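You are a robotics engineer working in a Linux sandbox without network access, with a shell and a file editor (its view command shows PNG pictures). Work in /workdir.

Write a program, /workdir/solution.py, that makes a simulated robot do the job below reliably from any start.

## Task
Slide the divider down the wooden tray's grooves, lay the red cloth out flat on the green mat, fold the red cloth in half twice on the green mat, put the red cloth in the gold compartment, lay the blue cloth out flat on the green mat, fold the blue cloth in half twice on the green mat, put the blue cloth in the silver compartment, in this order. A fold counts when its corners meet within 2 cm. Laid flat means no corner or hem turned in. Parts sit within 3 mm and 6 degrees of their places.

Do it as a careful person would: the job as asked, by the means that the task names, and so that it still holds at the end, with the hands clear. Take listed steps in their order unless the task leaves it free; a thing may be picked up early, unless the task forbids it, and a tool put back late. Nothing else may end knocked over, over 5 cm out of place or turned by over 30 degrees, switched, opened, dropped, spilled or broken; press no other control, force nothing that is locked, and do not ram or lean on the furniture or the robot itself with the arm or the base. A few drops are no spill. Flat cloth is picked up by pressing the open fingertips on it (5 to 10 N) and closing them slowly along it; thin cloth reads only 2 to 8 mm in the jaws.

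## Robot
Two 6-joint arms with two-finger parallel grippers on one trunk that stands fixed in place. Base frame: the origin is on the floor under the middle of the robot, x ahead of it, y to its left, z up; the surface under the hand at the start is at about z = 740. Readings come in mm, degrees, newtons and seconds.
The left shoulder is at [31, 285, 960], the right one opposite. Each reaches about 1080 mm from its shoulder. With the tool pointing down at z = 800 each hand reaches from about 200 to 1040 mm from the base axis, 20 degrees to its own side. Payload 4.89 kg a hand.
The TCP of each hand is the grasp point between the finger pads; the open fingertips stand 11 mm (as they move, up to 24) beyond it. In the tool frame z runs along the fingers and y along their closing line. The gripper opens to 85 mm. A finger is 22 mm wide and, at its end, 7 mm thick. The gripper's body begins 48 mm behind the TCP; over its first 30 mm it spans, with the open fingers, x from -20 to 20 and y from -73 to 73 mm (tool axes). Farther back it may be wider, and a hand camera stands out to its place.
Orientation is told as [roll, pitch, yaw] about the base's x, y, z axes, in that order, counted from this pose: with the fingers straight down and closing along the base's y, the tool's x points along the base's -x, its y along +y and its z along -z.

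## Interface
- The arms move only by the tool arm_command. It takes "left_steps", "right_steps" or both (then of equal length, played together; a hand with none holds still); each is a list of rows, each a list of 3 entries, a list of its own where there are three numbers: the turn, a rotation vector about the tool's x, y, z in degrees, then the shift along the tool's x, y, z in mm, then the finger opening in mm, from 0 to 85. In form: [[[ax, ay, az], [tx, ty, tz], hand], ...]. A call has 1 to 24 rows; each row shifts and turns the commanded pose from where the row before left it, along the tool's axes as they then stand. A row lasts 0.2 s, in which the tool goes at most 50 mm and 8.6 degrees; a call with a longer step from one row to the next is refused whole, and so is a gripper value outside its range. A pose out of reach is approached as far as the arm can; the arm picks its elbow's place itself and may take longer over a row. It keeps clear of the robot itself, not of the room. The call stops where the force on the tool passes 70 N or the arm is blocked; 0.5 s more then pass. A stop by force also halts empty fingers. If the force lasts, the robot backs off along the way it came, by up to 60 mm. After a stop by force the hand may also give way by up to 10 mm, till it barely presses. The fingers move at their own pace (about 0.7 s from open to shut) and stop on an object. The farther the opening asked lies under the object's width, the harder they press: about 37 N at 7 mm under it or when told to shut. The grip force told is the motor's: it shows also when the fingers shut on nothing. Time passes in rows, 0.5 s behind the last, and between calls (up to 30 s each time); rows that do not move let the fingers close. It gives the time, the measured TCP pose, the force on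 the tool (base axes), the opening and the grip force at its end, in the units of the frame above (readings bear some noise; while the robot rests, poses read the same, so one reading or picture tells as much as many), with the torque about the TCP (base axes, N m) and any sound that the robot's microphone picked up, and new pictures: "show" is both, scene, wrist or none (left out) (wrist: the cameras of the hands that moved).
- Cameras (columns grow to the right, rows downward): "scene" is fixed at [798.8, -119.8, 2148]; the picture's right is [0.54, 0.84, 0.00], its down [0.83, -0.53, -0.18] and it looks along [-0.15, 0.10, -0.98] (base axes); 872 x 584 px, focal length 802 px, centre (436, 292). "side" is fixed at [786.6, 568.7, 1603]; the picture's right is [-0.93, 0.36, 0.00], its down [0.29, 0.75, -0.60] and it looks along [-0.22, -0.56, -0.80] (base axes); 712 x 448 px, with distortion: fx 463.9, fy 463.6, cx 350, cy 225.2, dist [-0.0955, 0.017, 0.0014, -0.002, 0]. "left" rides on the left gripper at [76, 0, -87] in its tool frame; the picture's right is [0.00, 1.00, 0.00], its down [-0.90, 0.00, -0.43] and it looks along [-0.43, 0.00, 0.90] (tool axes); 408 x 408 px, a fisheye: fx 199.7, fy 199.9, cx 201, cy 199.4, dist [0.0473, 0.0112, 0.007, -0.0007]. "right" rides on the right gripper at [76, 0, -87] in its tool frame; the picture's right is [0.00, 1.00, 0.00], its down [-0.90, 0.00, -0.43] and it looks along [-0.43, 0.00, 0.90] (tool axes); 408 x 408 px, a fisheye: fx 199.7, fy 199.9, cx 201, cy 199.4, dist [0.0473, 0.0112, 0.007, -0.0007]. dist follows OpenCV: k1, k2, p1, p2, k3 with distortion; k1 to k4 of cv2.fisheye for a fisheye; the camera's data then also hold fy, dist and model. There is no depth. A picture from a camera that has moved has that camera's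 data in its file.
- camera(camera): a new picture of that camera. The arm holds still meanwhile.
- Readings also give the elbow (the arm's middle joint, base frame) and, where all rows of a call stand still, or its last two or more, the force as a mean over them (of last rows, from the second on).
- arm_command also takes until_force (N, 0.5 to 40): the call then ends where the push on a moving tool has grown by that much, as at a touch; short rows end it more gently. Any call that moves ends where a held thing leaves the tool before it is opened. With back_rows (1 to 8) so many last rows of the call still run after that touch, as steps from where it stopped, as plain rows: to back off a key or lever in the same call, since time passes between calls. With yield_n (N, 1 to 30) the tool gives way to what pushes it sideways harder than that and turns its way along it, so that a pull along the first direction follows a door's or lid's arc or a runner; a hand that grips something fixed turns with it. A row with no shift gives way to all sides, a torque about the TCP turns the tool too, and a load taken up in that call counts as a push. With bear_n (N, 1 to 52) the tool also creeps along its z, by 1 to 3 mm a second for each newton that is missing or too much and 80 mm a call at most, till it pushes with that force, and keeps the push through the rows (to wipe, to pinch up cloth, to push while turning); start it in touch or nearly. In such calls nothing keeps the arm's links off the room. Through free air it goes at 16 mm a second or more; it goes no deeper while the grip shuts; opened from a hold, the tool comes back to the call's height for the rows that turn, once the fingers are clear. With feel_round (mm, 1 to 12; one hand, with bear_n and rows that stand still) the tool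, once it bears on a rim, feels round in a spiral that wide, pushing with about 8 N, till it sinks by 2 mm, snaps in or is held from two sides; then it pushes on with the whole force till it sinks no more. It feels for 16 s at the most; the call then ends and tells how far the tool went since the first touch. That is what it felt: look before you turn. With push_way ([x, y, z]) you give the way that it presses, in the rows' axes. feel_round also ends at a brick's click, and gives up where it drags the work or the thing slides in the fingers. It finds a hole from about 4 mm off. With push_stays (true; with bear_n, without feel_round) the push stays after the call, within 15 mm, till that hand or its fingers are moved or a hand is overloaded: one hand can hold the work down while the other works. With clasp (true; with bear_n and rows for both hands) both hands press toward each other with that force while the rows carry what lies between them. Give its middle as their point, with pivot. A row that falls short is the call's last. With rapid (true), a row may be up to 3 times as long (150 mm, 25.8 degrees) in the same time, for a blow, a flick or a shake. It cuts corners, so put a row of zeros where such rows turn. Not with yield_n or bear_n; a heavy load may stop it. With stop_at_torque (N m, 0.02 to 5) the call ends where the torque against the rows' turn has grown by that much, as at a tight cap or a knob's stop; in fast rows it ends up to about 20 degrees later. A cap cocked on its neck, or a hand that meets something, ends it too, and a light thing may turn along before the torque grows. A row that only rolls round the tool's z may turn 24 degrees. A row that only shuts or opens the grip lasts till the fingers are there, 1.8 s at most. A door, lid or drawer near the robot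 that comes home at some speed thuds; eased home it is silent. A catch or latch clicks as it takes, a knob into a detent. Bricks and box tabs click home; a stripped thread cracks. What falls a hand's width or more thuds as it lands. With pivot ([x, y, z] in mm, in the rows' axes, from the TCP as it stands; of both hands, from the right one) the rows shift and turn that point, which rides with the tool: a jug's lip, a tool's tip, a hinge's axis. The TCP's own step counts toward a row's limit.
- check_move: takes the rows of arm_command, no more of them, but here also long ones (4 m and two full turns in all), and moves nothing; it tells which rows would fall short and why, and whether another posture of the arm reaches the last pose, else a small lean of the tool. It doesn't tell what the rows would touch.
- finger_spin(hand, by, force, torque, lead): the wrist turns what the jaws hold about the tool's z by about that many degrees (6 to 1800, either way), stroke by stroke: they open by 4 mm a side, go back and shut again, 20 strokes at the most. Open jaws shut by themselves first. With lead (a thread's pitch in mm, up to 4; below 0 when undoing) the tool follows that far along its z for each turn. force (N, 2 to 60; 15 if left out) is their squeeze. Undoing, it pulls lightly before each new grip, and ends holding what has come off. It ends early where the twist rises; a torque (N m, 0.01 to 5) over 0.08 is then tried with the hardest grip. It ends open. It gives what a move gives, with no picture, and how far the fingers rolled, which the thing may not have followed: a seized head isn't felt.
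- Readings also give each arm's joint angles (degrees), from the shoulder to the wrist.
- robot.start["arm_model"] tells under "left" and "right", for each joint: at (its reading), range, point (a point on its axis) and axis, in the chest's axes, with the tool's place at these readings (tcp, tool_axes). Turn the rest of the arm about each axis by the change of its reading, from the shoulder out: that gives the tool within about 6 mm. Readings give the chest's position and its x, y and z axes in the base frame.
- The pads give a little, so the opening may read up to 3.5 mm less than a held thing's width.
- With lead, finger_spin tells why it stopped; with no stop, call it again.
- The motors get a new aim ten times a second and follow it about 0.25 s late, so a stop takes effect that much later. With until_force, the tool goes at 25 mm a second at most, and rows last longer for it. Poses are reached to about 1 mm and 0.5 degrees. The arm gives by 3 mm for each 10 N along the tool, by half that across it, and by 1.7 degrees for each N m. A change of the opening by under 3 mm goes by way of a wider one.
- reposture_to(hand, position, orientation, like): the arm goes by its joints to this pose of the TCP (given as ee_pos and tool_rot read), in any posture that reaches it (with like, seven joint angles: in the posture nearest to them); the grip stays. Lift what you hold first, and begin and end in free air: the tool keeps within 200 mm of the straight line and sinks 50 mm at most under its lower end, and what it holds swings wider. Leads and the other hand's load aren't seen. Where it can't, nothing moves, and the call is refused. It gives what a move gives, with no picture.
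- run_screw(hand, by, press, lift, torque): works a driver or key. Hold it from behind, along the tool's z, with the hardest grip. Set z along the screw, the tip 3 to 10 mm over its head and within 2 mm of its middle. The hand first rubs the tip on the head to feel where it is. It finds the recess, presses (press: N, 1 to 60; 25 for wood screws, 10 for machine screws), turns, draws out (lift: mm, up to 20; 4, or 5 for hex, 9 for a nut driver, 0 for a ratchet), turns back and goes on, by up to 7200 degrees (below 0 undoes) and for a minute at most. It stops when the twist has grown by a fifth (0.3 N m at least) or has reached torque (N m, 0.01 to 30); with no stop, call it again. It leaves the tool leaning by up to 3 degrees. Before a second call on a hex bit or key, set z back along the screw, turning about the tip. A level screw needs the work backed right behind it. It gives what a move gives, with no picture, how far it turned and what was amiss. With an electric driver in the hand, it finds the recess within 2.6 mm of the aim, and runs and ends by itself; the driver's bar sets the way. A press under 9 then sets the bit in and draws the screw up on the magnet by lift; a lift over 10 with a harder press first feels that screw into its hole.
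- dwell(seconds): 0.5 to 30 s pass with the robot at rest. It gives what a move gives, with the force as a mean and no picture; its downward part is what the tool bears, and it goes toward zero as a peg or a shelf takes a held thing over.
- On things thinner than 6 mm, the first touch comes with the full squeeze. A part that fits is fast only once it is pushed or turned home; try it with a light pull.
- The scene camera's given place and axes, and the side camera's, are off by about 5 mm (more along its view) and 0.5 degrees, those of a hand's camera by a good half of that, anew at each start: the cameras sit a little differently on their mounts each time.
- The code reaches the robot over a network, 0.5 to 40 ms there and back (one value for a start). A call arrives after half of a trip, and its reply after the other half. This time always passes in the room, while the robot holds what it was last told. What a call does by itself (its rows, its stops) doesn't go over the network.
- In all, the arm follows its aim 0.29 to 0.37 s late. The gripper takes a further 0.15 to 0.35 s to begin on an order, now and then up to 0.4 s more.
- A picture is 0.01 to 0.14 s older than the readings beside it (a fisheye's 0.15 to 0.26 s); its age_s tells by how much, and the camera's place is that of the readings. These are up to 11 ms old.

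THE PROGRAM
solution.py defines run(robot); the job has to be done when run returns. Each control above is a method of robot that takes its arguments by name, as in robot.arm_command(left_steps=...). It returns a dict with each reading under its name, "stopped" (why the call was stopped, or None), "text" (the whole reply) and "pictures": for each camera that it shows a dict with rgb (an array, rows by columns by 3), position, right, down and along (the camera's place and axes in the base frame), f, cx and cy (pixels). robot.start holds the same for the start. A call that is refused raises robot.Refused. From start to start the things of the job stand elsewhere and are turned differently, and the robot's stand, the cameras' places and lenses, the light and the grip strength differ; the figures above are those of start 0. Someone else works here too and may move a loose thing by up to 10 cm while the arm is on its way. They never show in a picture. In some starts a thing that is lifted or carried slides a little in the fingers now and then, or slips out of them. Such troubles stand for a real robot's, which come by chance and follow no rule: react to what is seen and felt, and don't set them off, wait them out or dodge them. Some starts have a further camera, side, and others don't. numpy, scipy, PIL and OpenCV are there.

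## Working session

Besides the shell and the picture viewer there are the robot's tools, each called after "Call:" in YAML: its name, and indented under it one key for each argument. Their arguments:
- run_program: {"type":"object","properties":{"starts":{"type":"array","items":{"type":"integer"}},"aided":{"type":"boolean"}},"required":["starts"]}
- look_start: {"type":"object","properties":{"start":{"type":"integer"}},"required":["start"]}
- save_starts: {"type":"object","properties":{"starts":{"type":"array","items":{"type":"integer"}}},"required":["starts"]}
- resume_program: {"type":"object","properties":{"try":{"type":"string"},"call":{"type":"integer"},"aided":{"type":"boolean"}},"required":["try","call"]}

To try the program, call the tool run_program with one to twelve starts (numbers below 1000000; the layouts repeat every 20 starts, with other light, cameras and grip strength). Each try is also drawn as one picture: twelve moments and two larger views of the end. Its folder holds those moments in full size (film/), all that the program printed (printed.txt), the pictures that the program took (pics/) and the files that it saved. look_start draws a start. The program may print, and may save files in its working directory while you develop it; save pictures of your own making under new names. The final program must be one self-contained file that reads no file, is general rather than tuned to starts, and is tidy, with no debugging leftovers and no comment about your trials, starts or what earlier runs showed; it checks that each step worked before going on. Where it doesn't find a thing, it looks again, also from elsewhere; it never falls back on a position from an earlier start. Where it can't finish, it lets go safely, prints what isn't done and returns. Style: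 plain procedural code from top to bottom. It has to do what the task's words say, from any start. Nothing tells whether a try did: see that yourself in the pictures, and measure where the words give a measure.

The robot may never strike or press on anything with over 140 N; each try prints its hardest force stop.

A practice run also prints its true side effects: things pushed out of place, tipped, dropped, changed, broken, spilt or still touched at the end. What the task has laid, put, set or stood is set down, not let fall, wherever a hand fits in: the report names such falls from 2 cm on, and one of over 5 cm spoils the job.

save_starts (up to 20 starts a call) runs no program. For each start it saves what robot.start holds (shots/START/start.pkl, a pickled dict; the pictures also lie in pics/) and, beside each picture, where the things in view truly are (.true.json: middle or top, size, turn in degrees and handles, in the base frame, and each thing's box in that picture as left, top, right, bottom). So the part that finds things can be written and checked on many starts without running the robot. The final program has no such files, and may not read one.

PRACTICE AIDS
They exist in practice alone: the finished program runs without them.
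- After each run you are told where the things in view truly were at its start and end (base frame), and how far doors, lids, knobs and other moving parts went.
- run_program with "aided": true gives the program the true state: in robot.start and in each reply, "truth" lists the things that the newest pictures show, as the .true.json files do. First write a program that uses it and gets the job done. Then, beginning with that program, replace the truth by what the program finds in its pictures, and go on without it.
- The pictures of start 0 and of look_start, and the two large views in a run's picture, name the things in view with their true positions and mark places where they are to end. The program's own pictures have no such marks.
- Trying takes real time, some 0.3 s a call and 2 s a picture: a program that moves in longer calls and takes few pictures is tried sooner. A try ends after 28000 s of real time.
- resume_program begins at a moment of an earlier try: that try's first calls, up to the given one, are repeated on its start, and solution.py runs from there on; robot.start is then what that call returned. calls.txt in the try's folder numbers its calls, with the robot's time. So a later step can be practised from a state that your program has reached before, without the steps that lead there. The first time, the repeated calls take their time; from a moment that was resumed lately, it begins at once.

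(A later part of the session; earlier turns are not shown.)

```bash
cd /workdir && ls && ls src && wc -l src/*.py && cat src/a_base.py
```

```text
T.py
__pycache__
build.sh
cr.py
dev
gg.py
mock.py
mont.py
pics
pl.py
pp.py
runs
shots
solution.py
sq.py
src
start0
summ.py
tg.py
vm.py
a_base.py
b_cloth.py
b_cloth_012.py
b_cloth_013.py
c_tray.py
dbg.py
e10.py
e13.py
e9.py
z_run.py
   344 src/a_base.py
   606 src/b_cloth.py
   488 src/b_cloth_012.py
   558 src/b_cloth_013.py
   251 src/c_tray.py
    41 src/dbg.py
    19 src/e10.py
    28 src/e13.py
    33 src/e9.py
    29 src/z_run.py
  2397 total
import re

import cv2
import numpy as np
from scipy.ndimage import gaussian_filter1d
from scipy.spatial.transform import Rotation
import time, pickle, traceback  #dbg

HANDS = ('left', 'right')
SIDE = {'left': 1, 'right': -1}
FINGERS_DOWN = np.diag([-1.0, 1.0, -1.0])
TIP = 25.0                      # fingertips beyond the TCP, fingers nearly shut
HALF_FINGER = 11.0
CAMERA_PLACE = np.array([76.0, 0.0, -87.0])
CAMERA_TILT = 25.5
TABLE = 740.0                   # until it has been felt
AHEAD = np.array([650.0, 0.0])

state = {}


def log(*a):  #dbg
    with open('log.txt', 'a') as f:  #dbg
        print('%6.1f' % state['reply']['clock'], *[short(x) for x in a], file=f)  #dbg


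# ---------------------------------------------------------------- geometry

def unit(v):
    return np.asarray(v, float) / np.linalg.norm(v)


def across(v):
    return np.array([-v[1], v[0]])


def at(xy, z):
    return np.array([xy[0], xy[1], z], float)


def heading(degrees):
    return np.array([np.cos(np.radians(degrees)), np.sin(np.radians(degrees))])


def angle_of(v):
    return np.degrees(np.arctan2(v[1], v[0]))


def wrap(degrees, period=360.0, middle=0.0):
    return (degrees - middle + period / 2) % period - period / 2 + middle


def distance(a, b):
    return float(np.linalg.norm(np.asarray(a) - np.asarray(b)))


def tilted(axis, degrees):
    """Turn about a level axis."""
    return Rotation.from_rotvec(np.radians(degrees) * at(axis, 0)).as_matrix()


def yawed(degrees):
    return Rotation.from_euler('z', degrees, degrees=True).as_matrix()


def turned(v, degrees):
    return yawed(degrees)[:2, :2] @ v


def down(yaw):
    """Tool axes with the fingers pointing down."""
    return yawed(yaw) @ FINGERS_DOWN


def fit_line(points):
    """A point, the direction and the largest deviation of the best line."""
    middle = points.mean(0)
    way = np.linalg.svd(points - middle, full_matrices=False)[2][0]
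    if way @ (points[-1] - points[0]) < 0:
        way = -way
    return middle, way, np.abs((points - middle) @ across(way)).max()


def crossing(a, b):
    return a[0] + np.linalg.solve(np.c_[a[1], -b[1]], b[0] - a[0])[0] * a[1]


def area(outline):
    x, y = outline.T
    return 0.5 * np.sum(x * np.roll(y, -1) - y * np.roll(x, -1))


def bounding_box(points):
    """Middle, direction of the long sides, length and width."""
    middle, (a, b), turn = cv2.minAreaRect(points.astype(np.float32))
    return np.array(middle), heading(turn if a >= b else turn + 90), max(a, b), min(a, b)


# ---------------------------------------------------------------- moving

def measured(hand):
    reply = state['reply']
    turn = Rotation.from_euler('xyz', reply[hand + '_tool_rot'], degrees=True).as_matrix()
    return np.array(reply[hand + '_ee_pos'], float), turn @ FINGERS_DOWN


def place_of(hand):
    return state['aim'][hand][0]


def axes_of(hand):
    return state['aim'][hand][1]


def opening_of(hand):
    return state['reply'][hand + '_opening']


def fill_in(hand, way):
    """A waypoint is (place, axes, opening); None keeps the value before it."""
    last = (*state['aim'][hand], state['grip'][hand])
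    full = [last]
    for point in way:
        last = tuple(old if new is None else new for old, new in zip(last, point))
        full.append(last)
    return full


def rows_needed(a, b, step):
    turn = np.degrees(Rotation.from_matrix(a[1].T @ b[1]).magnitude())
    return max(1, int(np.ceil(max(distance(a[0], b[0]) / step, turn / 8.4))))


def rows_between(a, b, count):
    axes = a[1]
    turn = Rotation.from_matrix(axes.T @ b[1]).as_rotvec() / count
    shift = (np.asarray(b[0], float) - a[0]) / count
    rows = []
    for _ in range(count):
        rows.append([np.degrees(turn).tolist(), (axes.T @ shift).tolist(), float(b[2])])
        axes = axes @ Rotation.from_rotvec(turn).as_matrix()
    return rows


def move(ways, step=48.0, rest=0, **options):
    """Takes the hands together through their waypoints and returns why it stopped, or None."""
    full = {h: fill_in(h, list(way) + [(None, None, None)] * rest) for h, way in ways.items()}
    rows, legs = {h: [] for h in ways}, []
    for leg in range(len(next(iter(full.values()))) - 1):
        count = max(rows_needed(way[leg], way[leg + 1], step) for way in full.values())
        legs += [leg] * count
        for h, way in full.items():
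            rows[h] += rows_between(way[leg], way[leg + 1], count)
    t0 = time.time()  #dbg
    for first in range(0, len(legs), 24):
        reply = state['reply'] = state['robot'].arm_command(
            **{h + '_steps': r[first:first + 24] for h, r in rows.items()}, **options)
        if reply['stopped'] or 'out of reach' in reply['text']:
            break
    if reply.get('truth'): state['truth'] = reply['truth']  #dbg
    extra = [l for l in reply['text'].splitlines() if not l.startswith(('left_', 'right_', 'chest', 'clock', 'left joints', 'right joints'))]  #dbg
    log('move', len(legs), 'real %.0f' % (time.time() - t0), *['| %s e%s p%s r%s f%s o%s g%s' % (h[0], np.round(measured(h)[0] - full[h][-1][0]).astype(int).tolist(), np.round(reply[h + '_ee_pos'], 1).tolist(), np.round(reply[h + '_tool_rot']).astype(int).tolist(), np.round(reply[h + '_wrist_force']).astype(int).tolist(), reply[h + '_opening'], round(reply[h + '_gripper_force'])) for h in ways], *(['EXTRA'] + extra if extra else []))  #dbg
    row = re.search(r'stopped in row (\d+)', reply['text'])
    leg = legs[min(first + int(row.group(1)), len(legs)) - 1] if row else legs[-1]
    for h, way in full.items():
        place, axes, state['grip'][h] = way[leg + 1]
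        if reply['stopped'] or 'out of reach' in reply['text']:
            place, axes = measured(h)
        state['aim'][h] = (np.asarray(place, float), axes)
    if 'bear_n' in options:
        state['aim'] = {h: (measured(h)[0], axes_of(h)) for h in HANDS}
    if reply['stopped'] and 'left the tool' in reply['text']:
        move({h: way[leg + 1:] for h, way in full.items()}, step, **options)
        return 'slipped'
    return reply['stopped'] or ('out of reach' if 'out of reach' in reply['text'] else None)


def shifted(hand, xy=(0, 0), z=0.0, opening=None):
    return place_of(hand) + at(xy, z), None, opening


def parked(hand):
    return [520.0, 420.0 * SIDE[hand], 1000.0], down(-45 * SIDE[hand]), None


def other(hand):
    return 'right' if hand == 'left' else 'left'


def let_go():
    """Sets down whatever the hands hold, opens them and takes them clear."""
    holding = [h for h in HANDS if state['grip'][h] == 0 and opening_of(h) > 0.8]
    if holding:
        move({h: [(at(place_of(h), state['z'] + TIP + 15), None, None)] for h in holding}, step=5, until_force=5)
        move({h: [(None, None, 20)] for h in holding}, rest=1)
    move({h: [(at(place_of(h), max(place_of(h)[2], state['z'] + 200)), None, None), parked(h)] for h in HANDS})


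# ---------------------------------------------------------------- pictures

def project(picture, points):
    d = np.asarray(points, float) - picture['position']
    x, y, z = d @ picture['right'], d @ picture['down'], d @ picture['along']
    if picture.get('model') == 'fisheye':
        r = np.maximum(np.hypot(x, y), 1e-9)
        t = np.arctan2(r, z)
        k = picture['dist']
        scale = t * (1 + k[0] * t**2 + k[1] * t**4 + k[2] * t**6 + k[3] * t**8) / r
    else:
        scale = 1 / z
    u = picture['cx'] + picture['f'] * x * scale
    v = picture['cy'] + picture.get('fy', picture['f']) * y * scale
    return np.stack([u, v], -1)


def sample(picture, points):
    """The picture's colours at a grid of points in the base frame."""
    uv = project(picture, points).astype(np.float32)
    return cv2.remap(picture['rgb'], uv[..., 0], uv[..., 1], cv2.INTER_CUBIC).astype(np.float32)


def plane_view(picture, middle, way, along, aside, height):
    """A level plane this high over the mat, with rows along way and columns across it."""
    xy = middle + along[:, None, None] * way + aside[None, :, None] * across(way)
    return sample(picture, np.dstack([xy, np.full(xy.shape[:2], state['z'] + height)]))


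def top_view(picture, middle, half, height):
    """1 mm a pixel, rows along x and columns along y."""
    steps = np.arange(-half, half + 1.0)
    return plane_view(picture, middle, heading(0), steps, steps, height)


def outlines(mask, middle, least):
    """Outlines of the patches in a top view, anticlockwise in steps of 1 mm."""
    mask = cv2.morphologyEx(mask.astype(np.uint8), cv2.MORPH_OPEN, np.ones((3, 3), np.uint8))
    found = []
    for contour in cv2.findContours(mask, cv2.RETR_EXTERNAL, cv2.CHAIN_APPROX_NONE)[0]:
        if cv2.contourArea(contour) < least:
            continue
        points = contour[:, 0, ::-1] - len(mask) // 2 + np.asarray(middle, float)
        points = gaussian_filter1d(points if area(points) > 0 else points[::-1], 1.2, axis=0, mode='wrap')
        points = np.vstack([points, points[:1]])
        run = np.r_[0, np.cumsum(np.linalg.norm(np.diff(points, axis=0), axis=1))]
        steps = np.arange(0, run[-1])
        found.append(np.c_[np.interp(steps, run, points[:, 0]), np.interp(steps, run, points[:, 1])])
    return found


def coloured(picture, view, colour):
    """Where a view shows this colour."""
    r, g, b = cv2.split(cv2.GaussianBlur(view, (0, 0), 0.8) * picture['balance'])
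    total = r + g + b + 25
    if colour == 'red':
        return (r - np.maximum(g, b) > 0.13 * total) & (g - b < 0.25 * (r - g))
    if colour == 'blue':
        return (b - g > 0.035 * total) & (b - r > 0.11 * total)
    if colour == 'green':
        return (g - b > 0.015 * total) & (g - r > 0.07 * total)
    return (r - b > np.maximum(0.06 * total, 11)) & (g - b > 0.25 * (r - g)) & (r - g > 0.015 * total)


def tool_frame(picture):
    sin, cos = np.sin(np.radians(CAMERA_TILT)), np.cos(np.radians(CAMERA_TILT))
    x = -cos * picture['down'] - sin * picture['along']
    z = -sin * picture['down'] + cos * picture['along']
    axes = np.column_stack([x, picture['right'], z])
    return picture['position'] - axes @ CAMERA_PLACE, axes


def snap(camera):
    reply = state['robot'].camera(camera=camera)
    if reply.get('truth'): state['truth'] = reply['truth']  #dbg
    picture = dict(reply['pictures'][camera])
    for key in ('position', 'right', 'down', 'along'):
        picture[key] = np.array(picture[key], float)
    pixels = picture['rgb'].reshape(-1, 3).astype(np.float32)
    bright = pixels.max(1)
    pale = pixels[(bright > 80) & (bright < 250) & (bright - pixels.min(1) < 0.22 * bright)]
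    white = np.median(pale, 0) if len(pale) > 500 else np.ones(3)
    picture['balance'] = (white.mean() / white).astype(np.float32)
    if camera in state['mount']:
        picture['position'] += tool_frame(picture)[1] @ state['mount'][camera]
    return picture


def view_from(hand, xy, height, yaw=0.0):
    move({hand: [(at(xy, state['z'] + height), down(yaw), 85)], other(hand): [parked(other(hand))]}, rest=2)
    return snap(hand)


def search(finder, *what):
    """Looks over the table from one place after another until the finder has an answer."""
    for hand, y in (('left', 0), ('right', -200), ('left', 250), ('scene', 0)):
        if hand == 'scene':
            move({h: [parked(h)] for h in HANDS})
        picture = snap(hand) if hand == 'scene' else view_from(hand, AHEAD + [45, y], 350)
        found = finder(picture, *what)
        save(picture, 'search_' + finder.__name__)  #dbg
        log('SEARCH', finder.__name__, hand, y, found if found is None or len(found) < 5 else found.mean(0))  #dbg
        if found is not None:
            return found
    return None


def mount_error(picture):
    """How far a hand camera sits off its given place, judged by where it sees the open fingertips."""
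    place, axes = tool_frame(picture)
    steps = np.arange(-12, 12.1, 0.2)
    normals, offsets = [], []
    for sign in (1, -1):
        tip = np.array([9.1, sign * 46.0, 9.6])
        y, z = np.meshgrid(tip[1] + steps, tip[2] + steps)
        grey = sample(picture, place + np.stack([np.full_like(y, tip[0]), y, z], -1) @ axes.T)[..., 1]
        finger, ground = np.percentile(grey[:30], 15), np.median(grey[-10:])
        dark = grey < 0.4 * finger + 0.6 * ground
        wide = np.nonzero(dark.sum(1) > 17)[0]
        if ground < finger + 25 or not len(wide) or not 20 < wide.max() < len(steps) - 12:
            return None
        seen = tip + [0, steps[dark[wide.max() - 8]].mean(), steps[wide.max()]]
        ray = unit(seen - CAMERA_PLACE)
        normals.append(np.eye(3) - np.outer(ray, ray))
        offsets.append(normals[-1] @ (tip - CAMERA_PLACE))
    error = np.linalg.lstsq(np.vstack(normals), np.concatenate(offsets), rcond=None)[0]
    return error if np.linalg.norm(error) < 10 else None


def calibrate(hand):
    """Holds the open fingers over the plain mat to find the hand camera's true place."""
    for yaw in (-45, -90, 0):
        error = mount_error(view_from(hand, state['mat'], 110, yaw * SIDE[hand]))
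        log('MOUNT', hand, error)  #dbg
        if error is not None:
            state['mount'][hand] = error
            return


def begin(robot):
    state.update(robot=robot, reply=robot.start, z=TABLE, mount={}, dice=np.random.default_rng(0))
    state['aim'] = {h: measured(h) for h in HANDS}
    state['grip'] = {h: 85.0 for h in HANDS}
    state['truth'] = robot.start.get('truth') or []  #dbg
```

```bash
cd /workdir && cat src/b_cloth.py | head -420
```

```text
# ---------------------------------------------------------------- seeing cloth

CLOTH = 254.0                   # side of a cloth
PINCH = 28.0                    # opening from which a ridge is gathered
MAT_HALF = np.array([175.0, 195.0])
STEEPEST = 0.4                  # least share of y in the line between the two hands


def nearest_patch(picture, colour, xy, half, height, within):
    patches = outlines(coloured(picture, top_view(picture, xy, half, height), colour), xy, 5000)
    patches = [patch for patch in patches if distance(patch.mean(0), xy) < within]
    return min(patches, key=lambda patch: distance(patch.mean(0), xy), default=None)


def cloth_in(picture, colour):
    outline = nearest_patch(picture, colour, state['mat'], 550, 15, 440)
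    return None if outline is None else outline.mean(0)


def look_at_cloth(colour, xy, height=195.0, thickness=2.0, tag=''):
    """The outline of the cloth round xy, or None."""
    picture = state['picture'] = view_from('left' if xy[1] > 150 else 'right', xy + [55, 0], height)
    outline = nearest_patch(picture, colour, xy, 280, thickness, 120)
    keep(picture, xy, colour, outline, tag)  #dbg
    return outline


def find_cloth(colour, tag=''):
    """The cloth's outline, on the mat or wherever else it lies; or None."""
    outline = look_at_cloth(colour, state['mat'], tag=tag)
    for _ in range(3):
        rough = search(cloth_in, colour) if outline is None else None
        if rough is None:
            break
        outline = look_at_cloth(colour, rough, 170, tag='pile')
    return outline


def straight_run(outline, start, sign):
    """Index of the point up to which the outline runs straight on from a corner."""
    count = len(outline)
    length = 12
    while length < min(300, count // 2):
        part = outline[(start + sign * np.arange(3, length + 4)) % count]
        if np.abs((part - part[0]) @ across(unit(part[-1] - part[0]))).max() > 2.5 + 0.025 * length:
            break
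        length += 4
    part = outline[(start + sign * np.arange(3, length)) % count]
    aside = across(unit(part[max(5, len(part) - 25)] - part[0]))
    reach = (part - part[0]) @ unit(part[-1] - part[0]) - 3 * np.abs((part - part[0]) @ aside)
    return (start + sign * (3 + np.argmax(reach))) % count


def find_corners(outline):
    """The outline's corners; the lower the doubt, the more one looks like a corner of the cloth itself."""
    count = len(outline)
    before, after = outline - np.roll(outline, 12, 0), np.roll(outline, -12, 0) - outline
    bend = wrap(angle_of(after.T) - angle_of(before.T))
    corners = []
    for i in range(count):
        if bend[i] < min(40, bend.max()) or bend[i] < bend[np.arange(i - 10, i + 11) % count].max():
            continue
        a = fit_line(outline[np.arange(i - 26, i - 3) % count])
        b = fit_line(outline[np.arange(i + 4, i + 27) % count])
        inner = 180 - wrap(angle_of(b[1]) - angle_of(a[1]))
        tip = crossing(a, b) if 35 < inner < 145 else outline[i]
        blunt = distance(tip, outline[i])
        tip = tip if blunt <= 5 else outline[i]
        ends = [outline[straight_run(outline, i, sign)] for sign in (-1, 1)]
        shortest = min(distance(end, tip) for end in ends)
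        doubt = (abs(inner - 90) / 12 + max(0, blunt - 2) / 1.5 + max(0, a[2] + b[2] - 1.2)
                 - min(shortest, 100) / 50)
        corners.append(dict(index=i, tip=tip, ends=ends, ways=[-a[1], b[1]], into=unit(b[1] - a[1]), doubt=doubt))
    return corners


def four_corners(outline):
    """Corners of a roughly four-sided outline, anticlockwise, and how far each side strays from straight."""
    middle, way, _, _ = bounding_box(outline)
    ends = [np.argmax((outline - middle) @ turned(way, 45 + 90 * k)) for k in range(4)]
    sides = [np.roll(outline, -a, 0)[:(b - a) % len(outline) + 1] for a, b in zip(ends, ends[1:] + ends[:1])]
    if min(len(side) for side in sides) < 50:
        return outline[ends], np.full(4, 99.0)
    lines = [fit_line(side[6:-6]) for side in sides]
    corners = np.array([crossing(lines[k - 1], lines[k]) for k in range(4)])
    return corners, np.array([line[2] for line in lines])


def side_middles(corners):
    return (corners + np.roll(corners, -1, 0)) / 2


def measures(outline):
    """Width and length of a four-sided outline, its worst flaw and how far it is out of square, all in mm."""
    corners, strays = four_corners(outline)
    middles = side_middles(corners)
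    width, length = sorted([distance(middles[0], middles[2]), distance(middles[1], middles[3])])
    blunt = [np.linalg.norm(outline - corner, axis=1).min() - 3 for corner in corners]
    askew = abs(distance(corners[0], corners[2]) - distance(corners[1], corners[3]))
    log('MEASURES', width, length, 'stray', strays, 'blunt', np.array(blunt) + 3, 'askew', askew, 'sides', np.linalg.norm(corners - np.roll(corners, -1, 0), axis=1))  #dbg
    return width, length, max(*strays, *blunt), askew


def nearest(outline, xy):
    return outline[np.argmin(np.linalg.norm(outline - xy, axis=1))]


def roughness(xy):
    """How creased the cloth looks round xy."""
    grey = top_view(state['picture'], xy, 13, 2).sum(2)
    return 100 * np.std(cv2.GaussianBlur(grey, (0, 0), 1.5) - cv2.GaussianBlur(grey, (0, 0), 6)) / grey.mean()


def worst_flaw(outline):
    """Where a spread cloth falls shortest of its full square: by how much, the place and the way into the cloth."""
    corners, strays = four_corners(outline)
    flaws = []
    for k, corner in enumerate(corners):
        tip = nearest(outline, corner)
        flaws.append((distance(corner, tip) - 1, tip, unit(corners[k - 2] - corner)))
    for k in (0, 1):
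        for share in (0.13, 0.5, 0.87):
            a, b = (nearest(outline, corners[i] + (corners[j] - corners[i]) * share) for i, j in ((k, k + 1), (k - 1, k - 2)))
            ends = [(a, unit(b - a), strays[k]), (b, unit(a - b), strays[k - 2])]
            place, inward, _ = max(ends, key=lambda end: roughness(end[0] + end[1] * 18) + end[2] / 2
                                   - 2 * sum(distance(end[0] - outline.mean(0), old) < 50 for old in state['wiped']))
            flaws.append((CLOTH - 3 - distance(a, b), place, inward))
    return max(flaws, key=lambda flaw: flaw[0])


def coverage(outline):
    return area(outline) / CLOTH**2


def on_mat(outline):
    return (np.abs(outline - state['mat']) < MAT_HALF).all()


def open_side(outline):
    """Ends of the side of the halved cloth where its hems meet, the left one first, and the way into the cloth."""
    corners, _ = four_corners(outline)
    k = np.argmax(side_middles(corners) @ heading(45))
    a, b = corners[(k + 1) % 4], corners[k]
    return a, b, across(unit(a - b))


def overlaps(outline):
    """How far the upper hem, seen as a dark line, stays behind the lower one at the left and the right end."""
    a, b, inward = open_side(outline)
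    depths, found = np.arange(3, 40, 0.5), []
    for end, along in ((a, unit(b - a)), (b, unit(a - b))):
        xy = end + np.arange(15, 95, 2.0)[:, None, None] * along + depths[:, None] * inward
        grey = sample(state['picture'], np.dstack([xy, np.full(xy.shape[:2], state['z'] + 3)])).sum(2)
        dark = np.clip(gaussian_filter1d(grey, 8, axis=1) / gaussian_filter1d(grey, 1.5, axis=1) - 1, -0.06, 0.06)
        lines = [np.clip(np.linspace(k, k + slope, len(dark)).round().astype(int), 0, len(depths) - 1)
                 for k in range(len(depths)) for slope in range(-12, 13, 3)]
        line = max(lines, key=lambda line: dark[np.arange(len(dark)), line].mean())
        found.append(depths[line[0]])
        log('LINE', depths[line[0]], depths[line[-1]], float(dark[np.arange(len(dark)), line].mean()))  #dbg
    return found


def is_halved(outline):
    width, length, flaw, askew = measures(outline)
    return 116 < width < 136 and 243 < length < 264 and flaw < 12 and askew < 16


def is_quartered(outline):
    width, length, flaw, askew = measures(outline)
    return 108 < width and length < 142 and flaw < 11 and askew < 20


# ---------------------------------------------------------------- gripping cloth

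def tip_pose(xy, height, axes, opening):
    """Waypoint with the fingertips this high over the mat."""
    return at(xy, state['z'] + height) - axes[:, 2] * TIP, axes, opening


def tip_of(hand):
    return (place_of(hand) + axes_of(hand)[:, 2] * TIP)[:2]


def bear(hands, force, **options):
    return move({h: [(None, None, None)] * 2 for h in hands}, bear_n=force, **options)


def lift_off(hands):
    move({h: [shifted(h, z=15), shifted(h, z=100)] for h in hands})


def touch(spots, opening, force):
    """Sets the fingertips down on spots, given as {hand: (xy, axes)}, and presses. True once they all bear."""
    if move({h: [tip_pose(xy - axes[:2, 2] * 60, 110, axes, opening)] for h, (xy, axes) in spots.items()}):
        return False
    if not move({h: [tip_pose(xy, height, axes, opening) for height in (45, 12, 4)] for h, (xy, axes) in spots.items()}):
        for _ in range(4):
            bear(spots, force)
            if min(state['reply'][h + '_wrist_force'][2] for h in spots) > 0.5 * force:
                return True
    lift_off(spots)
    return False


def holds(hands, least=0.8):
    return all(state['grip'][h] == 0 and opening_of(h) > least for h in hands)


def pinch(spots, opening, force=7, pinned=(0, 0)):
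    """Gathers a ridge of cloth between the fingers. The finger on the side of pinned stays where it is."""
    if not touch(spots, opening, force):
        state['missed'] += [xy for xy, _ in spots.values()]
        log('PINCH', 'no touch')  #dbg
        return False
    stages = [*np.linspace(opening, 7, round(opening / 5.5))[1:], 0]
    move({h: [shifted(h, np.multiply(pinned, (opening - stage) / 2), opening=stage) for stage in stages]
          for h in spots}, rest=1, bear_n=force)
    if max(opening_of(h) for h in spots) > 3.2:
        move({h: [shifted(h, z=3)] for h in spots}, rest=3)
    log('PINCH', [opening_of(h) for h in spots])  #dbg
    state['missed'] += [spots[h][0] for h in spots if not holds([h])]
    return holds(spots)


def iron_out(hands, opening, outward=(0, 0), pull=0.0):
    """Lets go of ridges by smoothing them down, then draws the cloth outward by pull."""
    hands = [h for h in hands if state['grip'][h] == 0]
    if hands:
        bear(hands, 4)
        move({h: [shifted(h, np.multiply(outward, stage / 2), opening=stage) for stage in np.linspace(0, opening, 7)[1:]]
              + [shifted(h, np.multiply(outward, opening / 2 + pull))] for h in hands}, step=7, rest=1, bear_n=4)
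        lift_off(hands)


def misses_near(xy):
    return sum(distance(xy, spot) < 40 for spot in state['missed'])


def left_first(a, b):
    return (a, b) if a[1] > b[1] else (b, a)


def side_by_side(a, b, leans=None, tilt=0.0):
    """Spots for both hands, closing across the line from b to a and leaning apart where they are close."""
    along = unit(a - b)
    if leans is None:
        leans = [np.clip((135 - distance(a, b)) / 4, 0, 18)] * 2
    turn = angle_of(along) - 90
    return {h: (xy, tilted(along, tilt) @ tilted(across(along), lean * SIDE[h]) @ down(turn - 90 * SIDE[h]))
            for h, xy, lean in zip(HANDS, (a, b), leans)}, turn


def carry(spots, stations, **options):
    """Moves both hands as a pair. A station is: middle, height, turn of the pair, span, tilt."""
    first_turn = angle_of(spots['left'][0] - spots['right'][0]) - 90
    ways = {h: [] for h in HANDS}
    for middle, height, turn, span, tilt in stations:
        along = heading(90 + turn)
        for h in HANDS:
            axes = tilted(along, tilt) @ yawed(turn - first_turn) @ spots[h][1]
            ways[h].append(tip_pose(middle + SIDE[h] * along * span / 2, height, axes, None))
    return move(ways, **options)


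def slide(a, b, shift, turn=0.0):
    """Presses on two points of the cloth and slides it over the mat."""
    spots, _ = side_by_side(*left_first(a, b))
    if touch(spots, 4, 5):
        arms = {h: place_of(h)[:2] - (a + b) / 2 for h in HANDS}
        move({h: [(place_of(h) + at(shift * part + turned(arm, turn * part) * (1 + part / 80) - arm, 0),
                   yawed(turn * part) @ axes_of(h), None) for part in (1 / 3, 2 / 3, 1)] for h, arm in arms.items()},
             step=9, rest=1, bear_n=5)
        lift_off(HANDS)


# ---------------------------------------------------------------- laying flat

def room_at(xy):
    """Distance from the tray's walls and its divider."""
    middle, way = state['tray']
    x, y = np.abs([(xy - middle) @ way, (xy - middle) @ across(way)])
    beyond = np.array([x, y]) - np.array(TRAY) / 2
    return np.linalg.norm(np.maximum(beyond, 0)) if beyond.max() > 0 else min(x, -beyond.max() - WALL)


def best_grip(outline, corners):
    """Where one hand should take the cloth, and the way into the cloth from there."""
    middle = outline.mean(0)
    grips = [(c['tip'] + c['into'] * (28 + 10 * min(misses_near(c['tip']), 3)), c['into'],
              c['doubt'] - distance(c['tip'], middle) / 60 + 2 * misses_near(c['tip'])) for c in corners]
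    grips += [(point + unit(middle - point) * 28, unit(middle - point), 6 + 2 * misses_near(point))
              for point in outline[::25]]
    return min(grips, key=lambda grip: grip[2] + 5 * max(0, 50 - room_at(grip[0]))
               + 6 * (distance(grip[0], state['dropped']) < 70) + state['dice'].uniform(0, state['tries'] / 2))[:2]


def shake_out(xy, into):
    """Hangs the cloth from one point, shakes it and draws it out across the mat."""
    hand = 'left' if xy[1] > state['mat'][1] else 'right'
    misses = misses_near(xy)
    yaw = wrap(angle_of(into) + 90 * (1 + misses % 2), 180, -30 * SIDE[hand])
    opening = PINCH + 4 + (8 * min(misses, 3) if room_at(xy) > 70 else 0)
    move({hand: [tip_pose(xy, 140, down(yaw), opening)], other(hand): [parked(other(hand))]})
    if not pinch({hand: (xy, down(yaw))}, opening):
        return iron_out([hand], opening)
    way = unit([1, SIDE[hand]])
    turn = wrap(angle_of(-way) - angle_of(into))
    if abs(yaw + turn + 30 * SIDE[hand]) > 130:
        turn -= 180 * np.sign(turn)
    high, start, end = state['mat'] - way * 90, state['mat'] - way * 165, state['mat'] + way * 150
    axes = down(yaw + turn)
    move({hand: [tip_pose(xy, 140, down(yaw), 0), tip_pose((xy + high) / 2, 320, down(yaw + turn / 2), 0),
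                 tip_pose(high, 370, axes, 0)]})
    if holds([hand]):
        move({hand: [shifted(hand, z=40), shifted(hand, z=-30)] * 2 + [shifted(hand)]}, step=150, rapid=True)
    move({hand: [tip_pose(start, 320, axes, 0), tip_pose(end - way * 30, 26, axes, 0), tip_pose(end, 8, axes, 0)]},
         step=40)
    iron_out([hand], opening + 6)
    state.update(missed=[], dropped=end)


def best_hem(outline, corners):
    """The most promising piece of hem for two hands: its ends, the left one first, and the way into the cloth."""
    best, best_score = None, 0
    for corner in corners:
        for k in (0, 1):
            ends = [(corner['ends'][k], None)]
            ends += [(c['tip'], c) for c in corners if c is not corner and c['doubt'] < 2.5
                     and (c['index'] - corner['index']) * (2 * k - 1) % len(outline) < 1.2 * CLOTH]
            for end, second in ends:
                length = distance(end, corner['tip'])
                if corner['doubt'] > 1.5 + 3 * (coverage(outline) > 0.7) or not 105 < length < 1.05 * CLOTH:
                    continue
                along = unit(end - corner['tip'])
                steep = abs(along[1]) < STEEPEST
                if along @ corner['ways'][k] < 0.8 or (second and -along @ second['ways'][1 - k] < 0.8):
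                    continue
                if (steep and coverage(outline) < 0.5) or min(room_at(end), room_at(corner['tip'])) < 30:
                    continue
                score = (length / 60 - corner['doubt'] + 3 * (coverage(outline) > 0.7) - 1.2 * steep
                         + (0.5 - second['doubt'] + np.clip((length - 200) / 12, 0, 4.2) if second else 0)
                         - 3.5 * (misses_near(end) + misses_near(corner['tip']))
                         + state['dice'].uniform(-1, 1) * state['tries'] / 10)
                if score > best_score:
                    pair = left_first(corner['tip'], end if second else end - along * 6)
                    best, best_score = (*pair, across(along) * (2 * k - 1)), score
    return best


def bring_round(outline, turn):
    """Turns the cloth where it lies and slides it to the middle of the mat."""
    middle, along = outline.mean(0), heading(90 - turn / 2)
    aside = np.abs((outline - middle) @ across(along))
    a, b = (outline[np.argmax((outline - middle) @ way - 2 * aside)] - way * 26 for way in (along, -along))
    log('ROUND', turn)  #dbg
    if distance(a, b) > 75:
        slide(a, b, state['mat'] - (a + b) / 2 - turned(bounding_box(outline)[0] - (a + b) / 2, turn), turn)


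def lay_by_hem(a, b, inward):
    """Hangs the cloth from a hem with both hands and draws it down onto the mat. Returns the way it was drawn."""
    along = unit(a - b)
    opening = PINCH + 7 * min(2, misses_near(a) + misses_near(b))
    inset = inward * (8 + opening / 2)
    spots, turn = side_by_side(a + inset - along * 14, b + inset + along * 14)
    if not pinch(spots, opening):
        return iron_out(HANDS, opening)
    middle, span = (a + b) / 2 + inset, distance(a, b) - 29
    way = -turned(inward, -turn)
    hang = CLOTH - opening - 8
    end = state['mat'] + way * (CLOTH / 2 - opening - 8)
    start = end - way * (hang + 85)
    high = state['mat'] - way * 80
    top = hang + (25 if span > 0.75 * CLOTH else 75)
    carry(spots, [(middle, 40, turn, span, 0), (middle, 110, turn, span, 0),
                  ((middle + high) / 2, top, turn / 2, span, 0), (high, top, 0, span, 0)], rest=1)
    if distance(a, b) < CLOTH - 8 and holds(HANDS):
        carry(spots, [(high, top, 0, 1.1 * CLOTH, 0)], until_force=3)
        span = distance(tip_of('left'), tip_of('right')) - 4
        log('SPAN', span, 'from', distance(a, b) - 29)  #dbg
    carry(spots, [(start, top, 0, span, 0), (start, hang + 18, 0, span, 0), (start + way * 45, hang - 5, 0, span, 0),
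                  (end - way * 20, 45, 0, span, 0), (end + way * 8, 24, 0, span, 0)], step=35, rest=1)
    carry(spots, [(end - way * 8, 6, 0, span, 0)], step=10)
    iron_out(HANDS, opening, way, 26)
    state.update(missed=[], dropped=end)
    return way


def smooth(outline, drawn):
    """Draws the cloth back by the two corners that trailed, which rolls out the hem that led."""
    corners, strays = four_corners(outline)
    k = np.argmin(side_middles(corners) @ drawn)
    a, b = corners[k], corners[(k + 1) % 4]
    along, inward = unit(b - a), across(unit(b - a))
    length = min(45, MAT_HALF[0] - 8 - max(abs(corner[0] - state['mat'][0]) for corner in (a, b)))
    if coverage(outline) < 0.82 or strays[k] > 10 or length < 20:
        return False
    log('SMOOTH', length)  #dbg
    slide(a + inward * 10 + along * 14, b + inward * 10 - along * 14, -inward * length)
    return True


def wipe(outline, short, place, inward):
    """One hand presses lightly inside a flaw and the other pulls the cloth taut; then the first wipes outward."""
    middle = outline.mean(0)
    inside = min(short, 15) + 22
    start = place + inward * inside
    anchors = [point + unit(middle - point) * 32 for point in outline[::8]]
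    anchor = max((xy for xy in anchors if distance(xy, start) > 150 and abs(unit(xy - start)[1]) > STEEPEST),
                 key=lambda xy: unit(xy - start) @ inward)
    way = unit(anchor - start)
    wiper = 'left' if start[1] > anchor[1] else 'right'
    puller = other(wiper)
    pull = variant('pull', 4, 22)
    force = variant('wipe', 2.5, 4)
    log('WIPE', short, place - middle, inward, wiper)  #dbg
    state['wiped'].append(place - middle)
    if touch(side_by_side(*left_first(start, anchor))[0], 12, 4):
```

```bash
cd /workdir && sed -n 420,606p src/b_cloth.py; cat src/dbg.py src/z_run.py src/e13.py build.sh
```

```text
    if touch(side_by_side(*left_first(start, anchor))[0], 12, 4):
        bear([wiper], force, push_stays=True)
        move({puller: [shifted(puller)] * 3 + [shifted(puller, way * pull)]}, step=6, bear_n=12, push_stays=True)
        move({wiper: [shifted(wiper, -way * (inside + short + 14 - pull))]}, step=7, rest=1, bear_n=force)
        lift_off(HANDS)


def lay_flat(colour):
    """Works the cloth until it lies flat on the mat; returns its outline, or None."""
    state.update(missed=[], wiped=[], dropped=np.zeros(2))
    drawn, wipes = None, 0
    for state['tries'] in range(40):
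        budget()  #dbg
        outline = find_cloth(colour, tag='it%d' % state['tries'])
        if outline is None:
            return None
        flaw = worst_flaw(outline) if coverage(outline) > 0.88 else (99,)
        log('FLAW', flaw[0], coverage(outline))  #dbg
        if flaw[0] < 6.5 + min(0.6 * wipes, 6) and measures(outline)[3] < 22:
            if on_mat(outline):
                return outline
            bring_round(outline, -wrap(angle_of(bounding_box(outline)[1]), 90))
        elif drawn is not None and smooth(outline, drawn):
            drawn = None
        elif flaw[0] < 24 and len(state['wiped']) < 4:
            wipe(outline, *flaw)
            drawn, wipes = None, wipes + 1
        else:
            corners = find_corners(outline)
            hem = best_hem(outline, corners) if distance(outline.mean(0), state['mat']) < 160 else None
            log('HEM', hem)  #dbg
            if hem is None:
                drawn = shake_out(*best_grip(outline, corners))
            elif abs(hem[2][0]) < STEEPEST:
                drawn = bring_round(outline, wrap(45 * np.sign(hem[2][1]) - angle_of(hem[2])))
                continue
            else:
                drawn = lay_by_hem(*hem)
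            state['wiped'] = []
    return None


# ---------------------------------------------------------------- folding and putting away

def fold_over(spots, turn, opening, force, new_turn):
    """Lifts the cloth by the line between the hands so that both halves hang, and lays it down toward the robot."""
    empty = spots
    for more in (0, 6, 12):
        pinch(empty, opening + more, force + more / 6)
        empty = {h: spot for h, spot in spots.items() if not holds([h], 1.3)}
        iron_out(empty, opening + more)
        if not empty:
            break
    else:
        return iron_out(HANDS, opening)
    a, b = spots['left'][0], spots['right'][0]
    middle, span = (a + b) / 2, distance(a, b) - 1
    way = -heading(new_turn)
    hang = (CLOTH - opening) / 2
    end = state['mat'] + way * (CLOTH / 4 - opening / 2)
    start = end - way * (hang + 65)
    top = hang + 20
    carry(spots, [(middle, 40, turn, span, 0), (middle, top, turn, span, 0), (start, top, new_turn, span, 0)],
          step=35, rest=1)
    carry(spots, [(start + way * 35, hang - 3, new_turn, span, -8), (end - way * 30, 25, new_turn, span, -34),
                  (end, 11, new_turn, span, -38)], step=25, rest=1)
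    clear = opening / 2 + 8
    move({h: [(None, None, 14), (None, None, 14), shifted(h, way * clear, 6), shifted(h, way * (clear + 23), 40),
              shifted(h, way * (clear + 23), 110)] for h in HANDS})


def fold_once(outline):
    """Halves the cloth, leaving a narrow strip of the lower layer free for the next grip."""
    stagger = variant('stagger', 7, 12)
    middles = side_middles(four_corners(outline)[0])
    k = np.argmax(middles[:, 1])
    a, b = middles[k], middles[k - 2]
    along = unit(a - b)
    shift = -across(along) * stagger / 2
    spots, turn = side_by_side(a - along * 14 + shift, b + along * 14 + shift)
    fold_over(spots, turn, variant('opening1', 44, 54), 7, 45)


def even_up(outline, behind):
    """Presses on the upper layer's two corners and draws them toward the lower ones."""
    a, b, inward = open_side(outline)
    along = unit(a - b)
    spots, _ = side_by_side(a - along * 18 + inward * (behind[0] + 14), b + along * 18 + inward * (behind[1] + 14))
    if touch(spots, 4, 3):
        move({h: [shifted(h, -inward * (gap - 7))] for h, gap in zip(HANDS, behind)}, step=4, rest=1, bear_n=3)
        lift_off(HANDS)


def fold_again(outline):
    """Halves it again: the left hand takes the lower layer by its free strip, the right hand the crease."""
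    lean, inset = variant('hem', (11, 0), (8, 1))
    stagger = variant('stagger2', 0, 6)
    opening = variant('opening2', 40, 50)
    middles = side_middles(four_corners(outline)[0])
    k = np.argmax(middles @ heading(45))
    along = unit(middles[k] - middles[k - 2])
    middle = (middles[k - 1] + middles[k - 3]) / 2 - across(along) * stagger / 2
    reach = (outline[np.abs((outline - middle) @ across(along)) < opening / 2 + 7] - middle) @ along
    a = middle + along * (np.median(reach[reach > 0]) - inset - HALF_FINGER)
    b = middle + along * (np.median(reach[reach < 0]) + 2 + HALF_FINGER)
    spots, turn = side_by_side(a, b, (lean, 8))
    fold_over(spots, turn, opening, 8, 0)


def compartment(side):
    """Middle of the gold (-1) or silver (1) compartment."""
    middle, way = state['tray']
    return middle + side * way * (TRAY[0] / 4 - 2)


def stow(outline, side):
    """Takes the packet by both ends of its crease and lays it in a compartment. False if it stays on the mat."""
    opening = variant('opening3', 26, 32)
    tilt = variant('tilt3', 0, -6)
    corners, _ = four_corners(outline)
    middles = side_middles(corners)
    k = np.argmin(middles[:, 0])
    inward = unit(middles[k - 2] - middles[k])
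    depth = distance(middles[k], middles[k - 2])
    span = distance(middles[k - 1], middles[k - 3]) - 32
    middle = middles[k] + inward * (opening / 2 - 3)
    spots, turn = side_by_side(middle + across(inward) * span / 2, middle - across(inward) * span / 2, (9, 12), tilt)
    if not pinch(spots, opening, 8, inward):
        iron_out(HANDS, opening, -inward)
        return False
    middle, hang = middle + inward * opening / 2, depth - opening + 3
    top = hang + RIM + 35
    carry(spots, [(middle + inward * 15, 40, turn, span, 0), (middle + inward * 55, hang + 20, turn, span, 0),
                  (middle + inward * 55, top, turn, span, 0)], step=30, rest=1)
    goal, turn = state['mat'], 0
    if holds(HANDS):
        goal, turn = compartment(side), wrap(angle_of(state['tray'][1]), 90)
    ahead = heading(turn)
    start, end = goal + ahead * 52, goal + ahead * (depth / 2 + 2 - hang)
    carry(spots, [(start, top, turn, span, -22 - tilt)], step=30, rest=2)
    carry(spots, [(start, hang + 18, turn, span, -20 - tilt), (end + ahead * 8, 30, turn, span, -6 - tilt / 2),
                  (end, FLOOR + 9, turn, span, 0)], step=18, rest=2)
    move({h: [shifted(h, -ahead * stage / 2, opening=stage) for stage in (6, 12, 18)] + [(None, None, None)] * 3
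          + [shifted(h, -ahead * 12, 8), shifted(h, -ahead * 22, 28), shifted(h, -ahead * 22, 120)] for h in HANDS})
    return True


def is_stowed(colour, side):
    goal = compartment(side)
    outline = look_at_cloth(colour, goal, 140, FLOOR + 8, tag='stowed')
    return outline is not None and measures(outline)[1] < 150 and distance(bounding_box(outline)[0], goal) < 25


def fold_twice(colour, outline):
    """Returns the outline of the packet, or None if a fold has gone wrong."""
    fold_once(outline)
    for tries in range(3):
        outline = look_at_cloth(colour, state['mat'], 195, 3, tag='once')
        if outline is None or not is_halved(outline):
            return None
        behind = overlaps(outline)
        side_view(100, 0)  #dbg
        if max(behind) < 12 or tries == 2:
            break
        even_up(outline, behind)
    fold_again(outline)
    outline = look_at_cloth(colour, state['mat'], 140, 8, tag='again')
    return outline if outline is not None and is_quartered(outline) else None


def pack(colour, side):
    """Lays a cloth flat, folds it twice and puts it away; starts afresh whenever a step has gone wrong."""
    for _ in range(6):
        outline = lay_flat(colour)
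        if outline is None:
            return False
        outline = fold_twice(colour, outline)
        for _ in range(3):
            if outline is None or not is_quartered(outline):
                break
            side_view(75, 45)  #dbg
            if stow(outline, side):
                if is_stowed(colour, side):
                    return True
                break
            outline = look_at_cloth(colour, state['mat'], 140, 8, tag='again')
    return False
IDS = {(530.2, 182.0): 0, (530.0, 182.6): 1, (558.9, 203.3): 2, (680.9, 247.4): 3, (683.3, 234.6): 4, (526.0, 194.1): 5, (579.3, 181.5): 6, (397.5, 591.0): 7, (559.1, 234.7): 8, (583.7, 130.8): 9, (514.0, 223.3): 10, (542.5, 141.5): 11}  #dbg
def which(robot):  #dbg
    p = robot.start['left_ee_pos']  #dbg
    return IDS[min(IDS, key=lambda k: abs(k[0] - p[0]) + abs(k[1] - p[1]))]  #dbg
def truth(name):  #dbg
    return next((t for t in state['truth'] if t['name'] == name), None)  #dbg
def keep(picture, xy, colour, outline, tag, marks=()):  #dbg
    n = state['n'] = state.get('n', 0) + 1  #dbg
    t = truth(colour + ' cloth')  #dbg
    pickle.dump(dict(pic=picture, xy=xy, colour=colour, truth=t, tag=tag), open('v%02d.pkl' % n, 'wb'))  #dbg
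    im = top_view(picture, xy, 280, 2)[:, :, ::-1].astype(np.uint8).copy()  #dbg
    for q in marks:  #dbg
        cv2.circle(im, tuple(int(v) for v in (q - xy + 280)[::-1]), 6, (0, 255, 255), 1)  #dbg
    cv2.putText(im, '%s %s' % (tag, '%.0f' % (t['top_z'] - 741) if t else ''), (100, 92), 0, 1.0, (0, 255, 255), 2)  #dbg
    cv2.imwrite('v%02d.png' % n, im)  #dbg
    log('LOOK', n, tag, *(['area', area(outline), 'box', np.array(bounding_box(outline)[2:]), 'mid', bounding_box(outline)[0]] if outline is not None else []), *(['top', t['top_z']] if t else []))  #dbg
def film(hands, tag):  #dbg
    for h in hands:  #dbg
        pic = snap(h)  #dbg
        im = cv2.resize(pic['rgb'][140:270, 136:266, ::-1], (200, 200), interpolation=cv2.INTER_CUBIC)  #dbg
        im = (255 * (im / 255.0) ** 0.7).astype(np.uint8)  #dbg
        cv2.putText(im, '%s %s %.1f' % (h[0], tag, opening_of(h)), (2, 12), 0, 0.45, (0, 255, 255), 1)  #dbg
        n = state['c'] = state.get('c', 0) + 1  #dbg
        cv2.imwrite('c%02d_%s_%s.png' % (n, tag, h), im)  #dbg
def short(x):  #dbg
    if isinstance(x, (tuple, list)): return [short(y) for y in x]  #dbg
    return np.round(x, 3 if np.abs(x).max() <= 1 else 1).tolist() if isinstance(x, (np.ndarray, float, np.floating)) else x  #dbg
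def save(picture, tag):  #dbg
    n = state['s'] = state.get('s', 0) + 1  #dbg
    pickle.dump(dict(pic=picture, z=state['z'], truth=state['truth']), open('s%02d_%s.pkl' % (n, tag), 'wb'))  #dbg
def variant(name, *choices):  #dbg
    if 'rng' not in state: state['rng'] = np.random.default_rng(int(abs(sum(state['robot'].start['left_ee_pos']) + sum(state['robot'].start['right_ee_pos'])) * 1000))  #dbg
    c = choices[state['rng'].integers(len(choices))]  #dbg
    log('VARIANT', name, c)  #dbg
    return c  #dbg
def budget():  #dbg
    if state['reply']['clock'] > BUDGET: raise RuntimeError('budget')  #dbg
BUDGET = 430  #dbg
def side_view(far, aside):  #dbg
    move({'left': [(at(state['mat'] + heading(45) * (far - 25), state['z'] + 105), down(-135), 85)], 'right': [parked('right')]}, rest=1)  #dbg
    save(snap('left'), 'edge')  #dbg


def get_ready():
    """Finds the mat and the tray, and checks the hand cameras."""
    state['mat'] = search(mat_in)
    if state['mat'] is None:
        return False
    for hand in ('right', 'left'):
        calibrate(hand)
    feel_mat()
    return locate_tray()


def run(robot):
    begin(robot)
    steps = [('finding the mat and the tray', get_ready, ()),
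             ('sliding the divider down its grooves', fit_divider, ()),
             ('folding the red cloth and putting it in the gold compartment', pack, ('red', -1)),
             ('folding the blue cloth and putting it in the silver compartment', pack, ('blue', 1))]
    try:
        while steps and steps[0][1](*steps[0][2]):
            steps.pop(0)
    except robot.Refused as refusal:
        print('The robot refused a move:', refusal)
    except Exception:  #dbg
        log(traceback.format_exc())  #dbg
    let_go()
    for name, _, _ in steps:
        print('Not done:', name)


def get_ready():
    """Finds the mat and the tray, and checks the hand cameras."""
    state['mat'] = search(mat_in)
    if state['mat'] is None:
        return False
    for hand in ('right', 'left'):
        calibrate(hand)
    feel_mat()
    return locate_tray()


def run(robot):
    begin(robot)
    steps = [('finding the mat and the tray', get_ready, ()),
             ('folding the red cloth and putting it in the gold compartment', pack, ('red', -1)),
             ('folding the blue cloth and putting it in the silver compartment', pack, ('blue', 1))]
    try:
        while steps and steps[0][1](*steps[0][2]):
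            steps.pop(0)
    except robot.Refused as refusal:
        print('The robot refused a move:', refusal)
    except Exception:  #dbg
        log(traceback.format_exc())  #dbg
    let_go()
    for name, _, _ in steps:
        print('Not done:', name)
#!/bin/bash
cd /workdir/src && cat a_base.py dbg.py "$@" > ../solution.py && python3 -m py_compile ../solution.py && echo built
```

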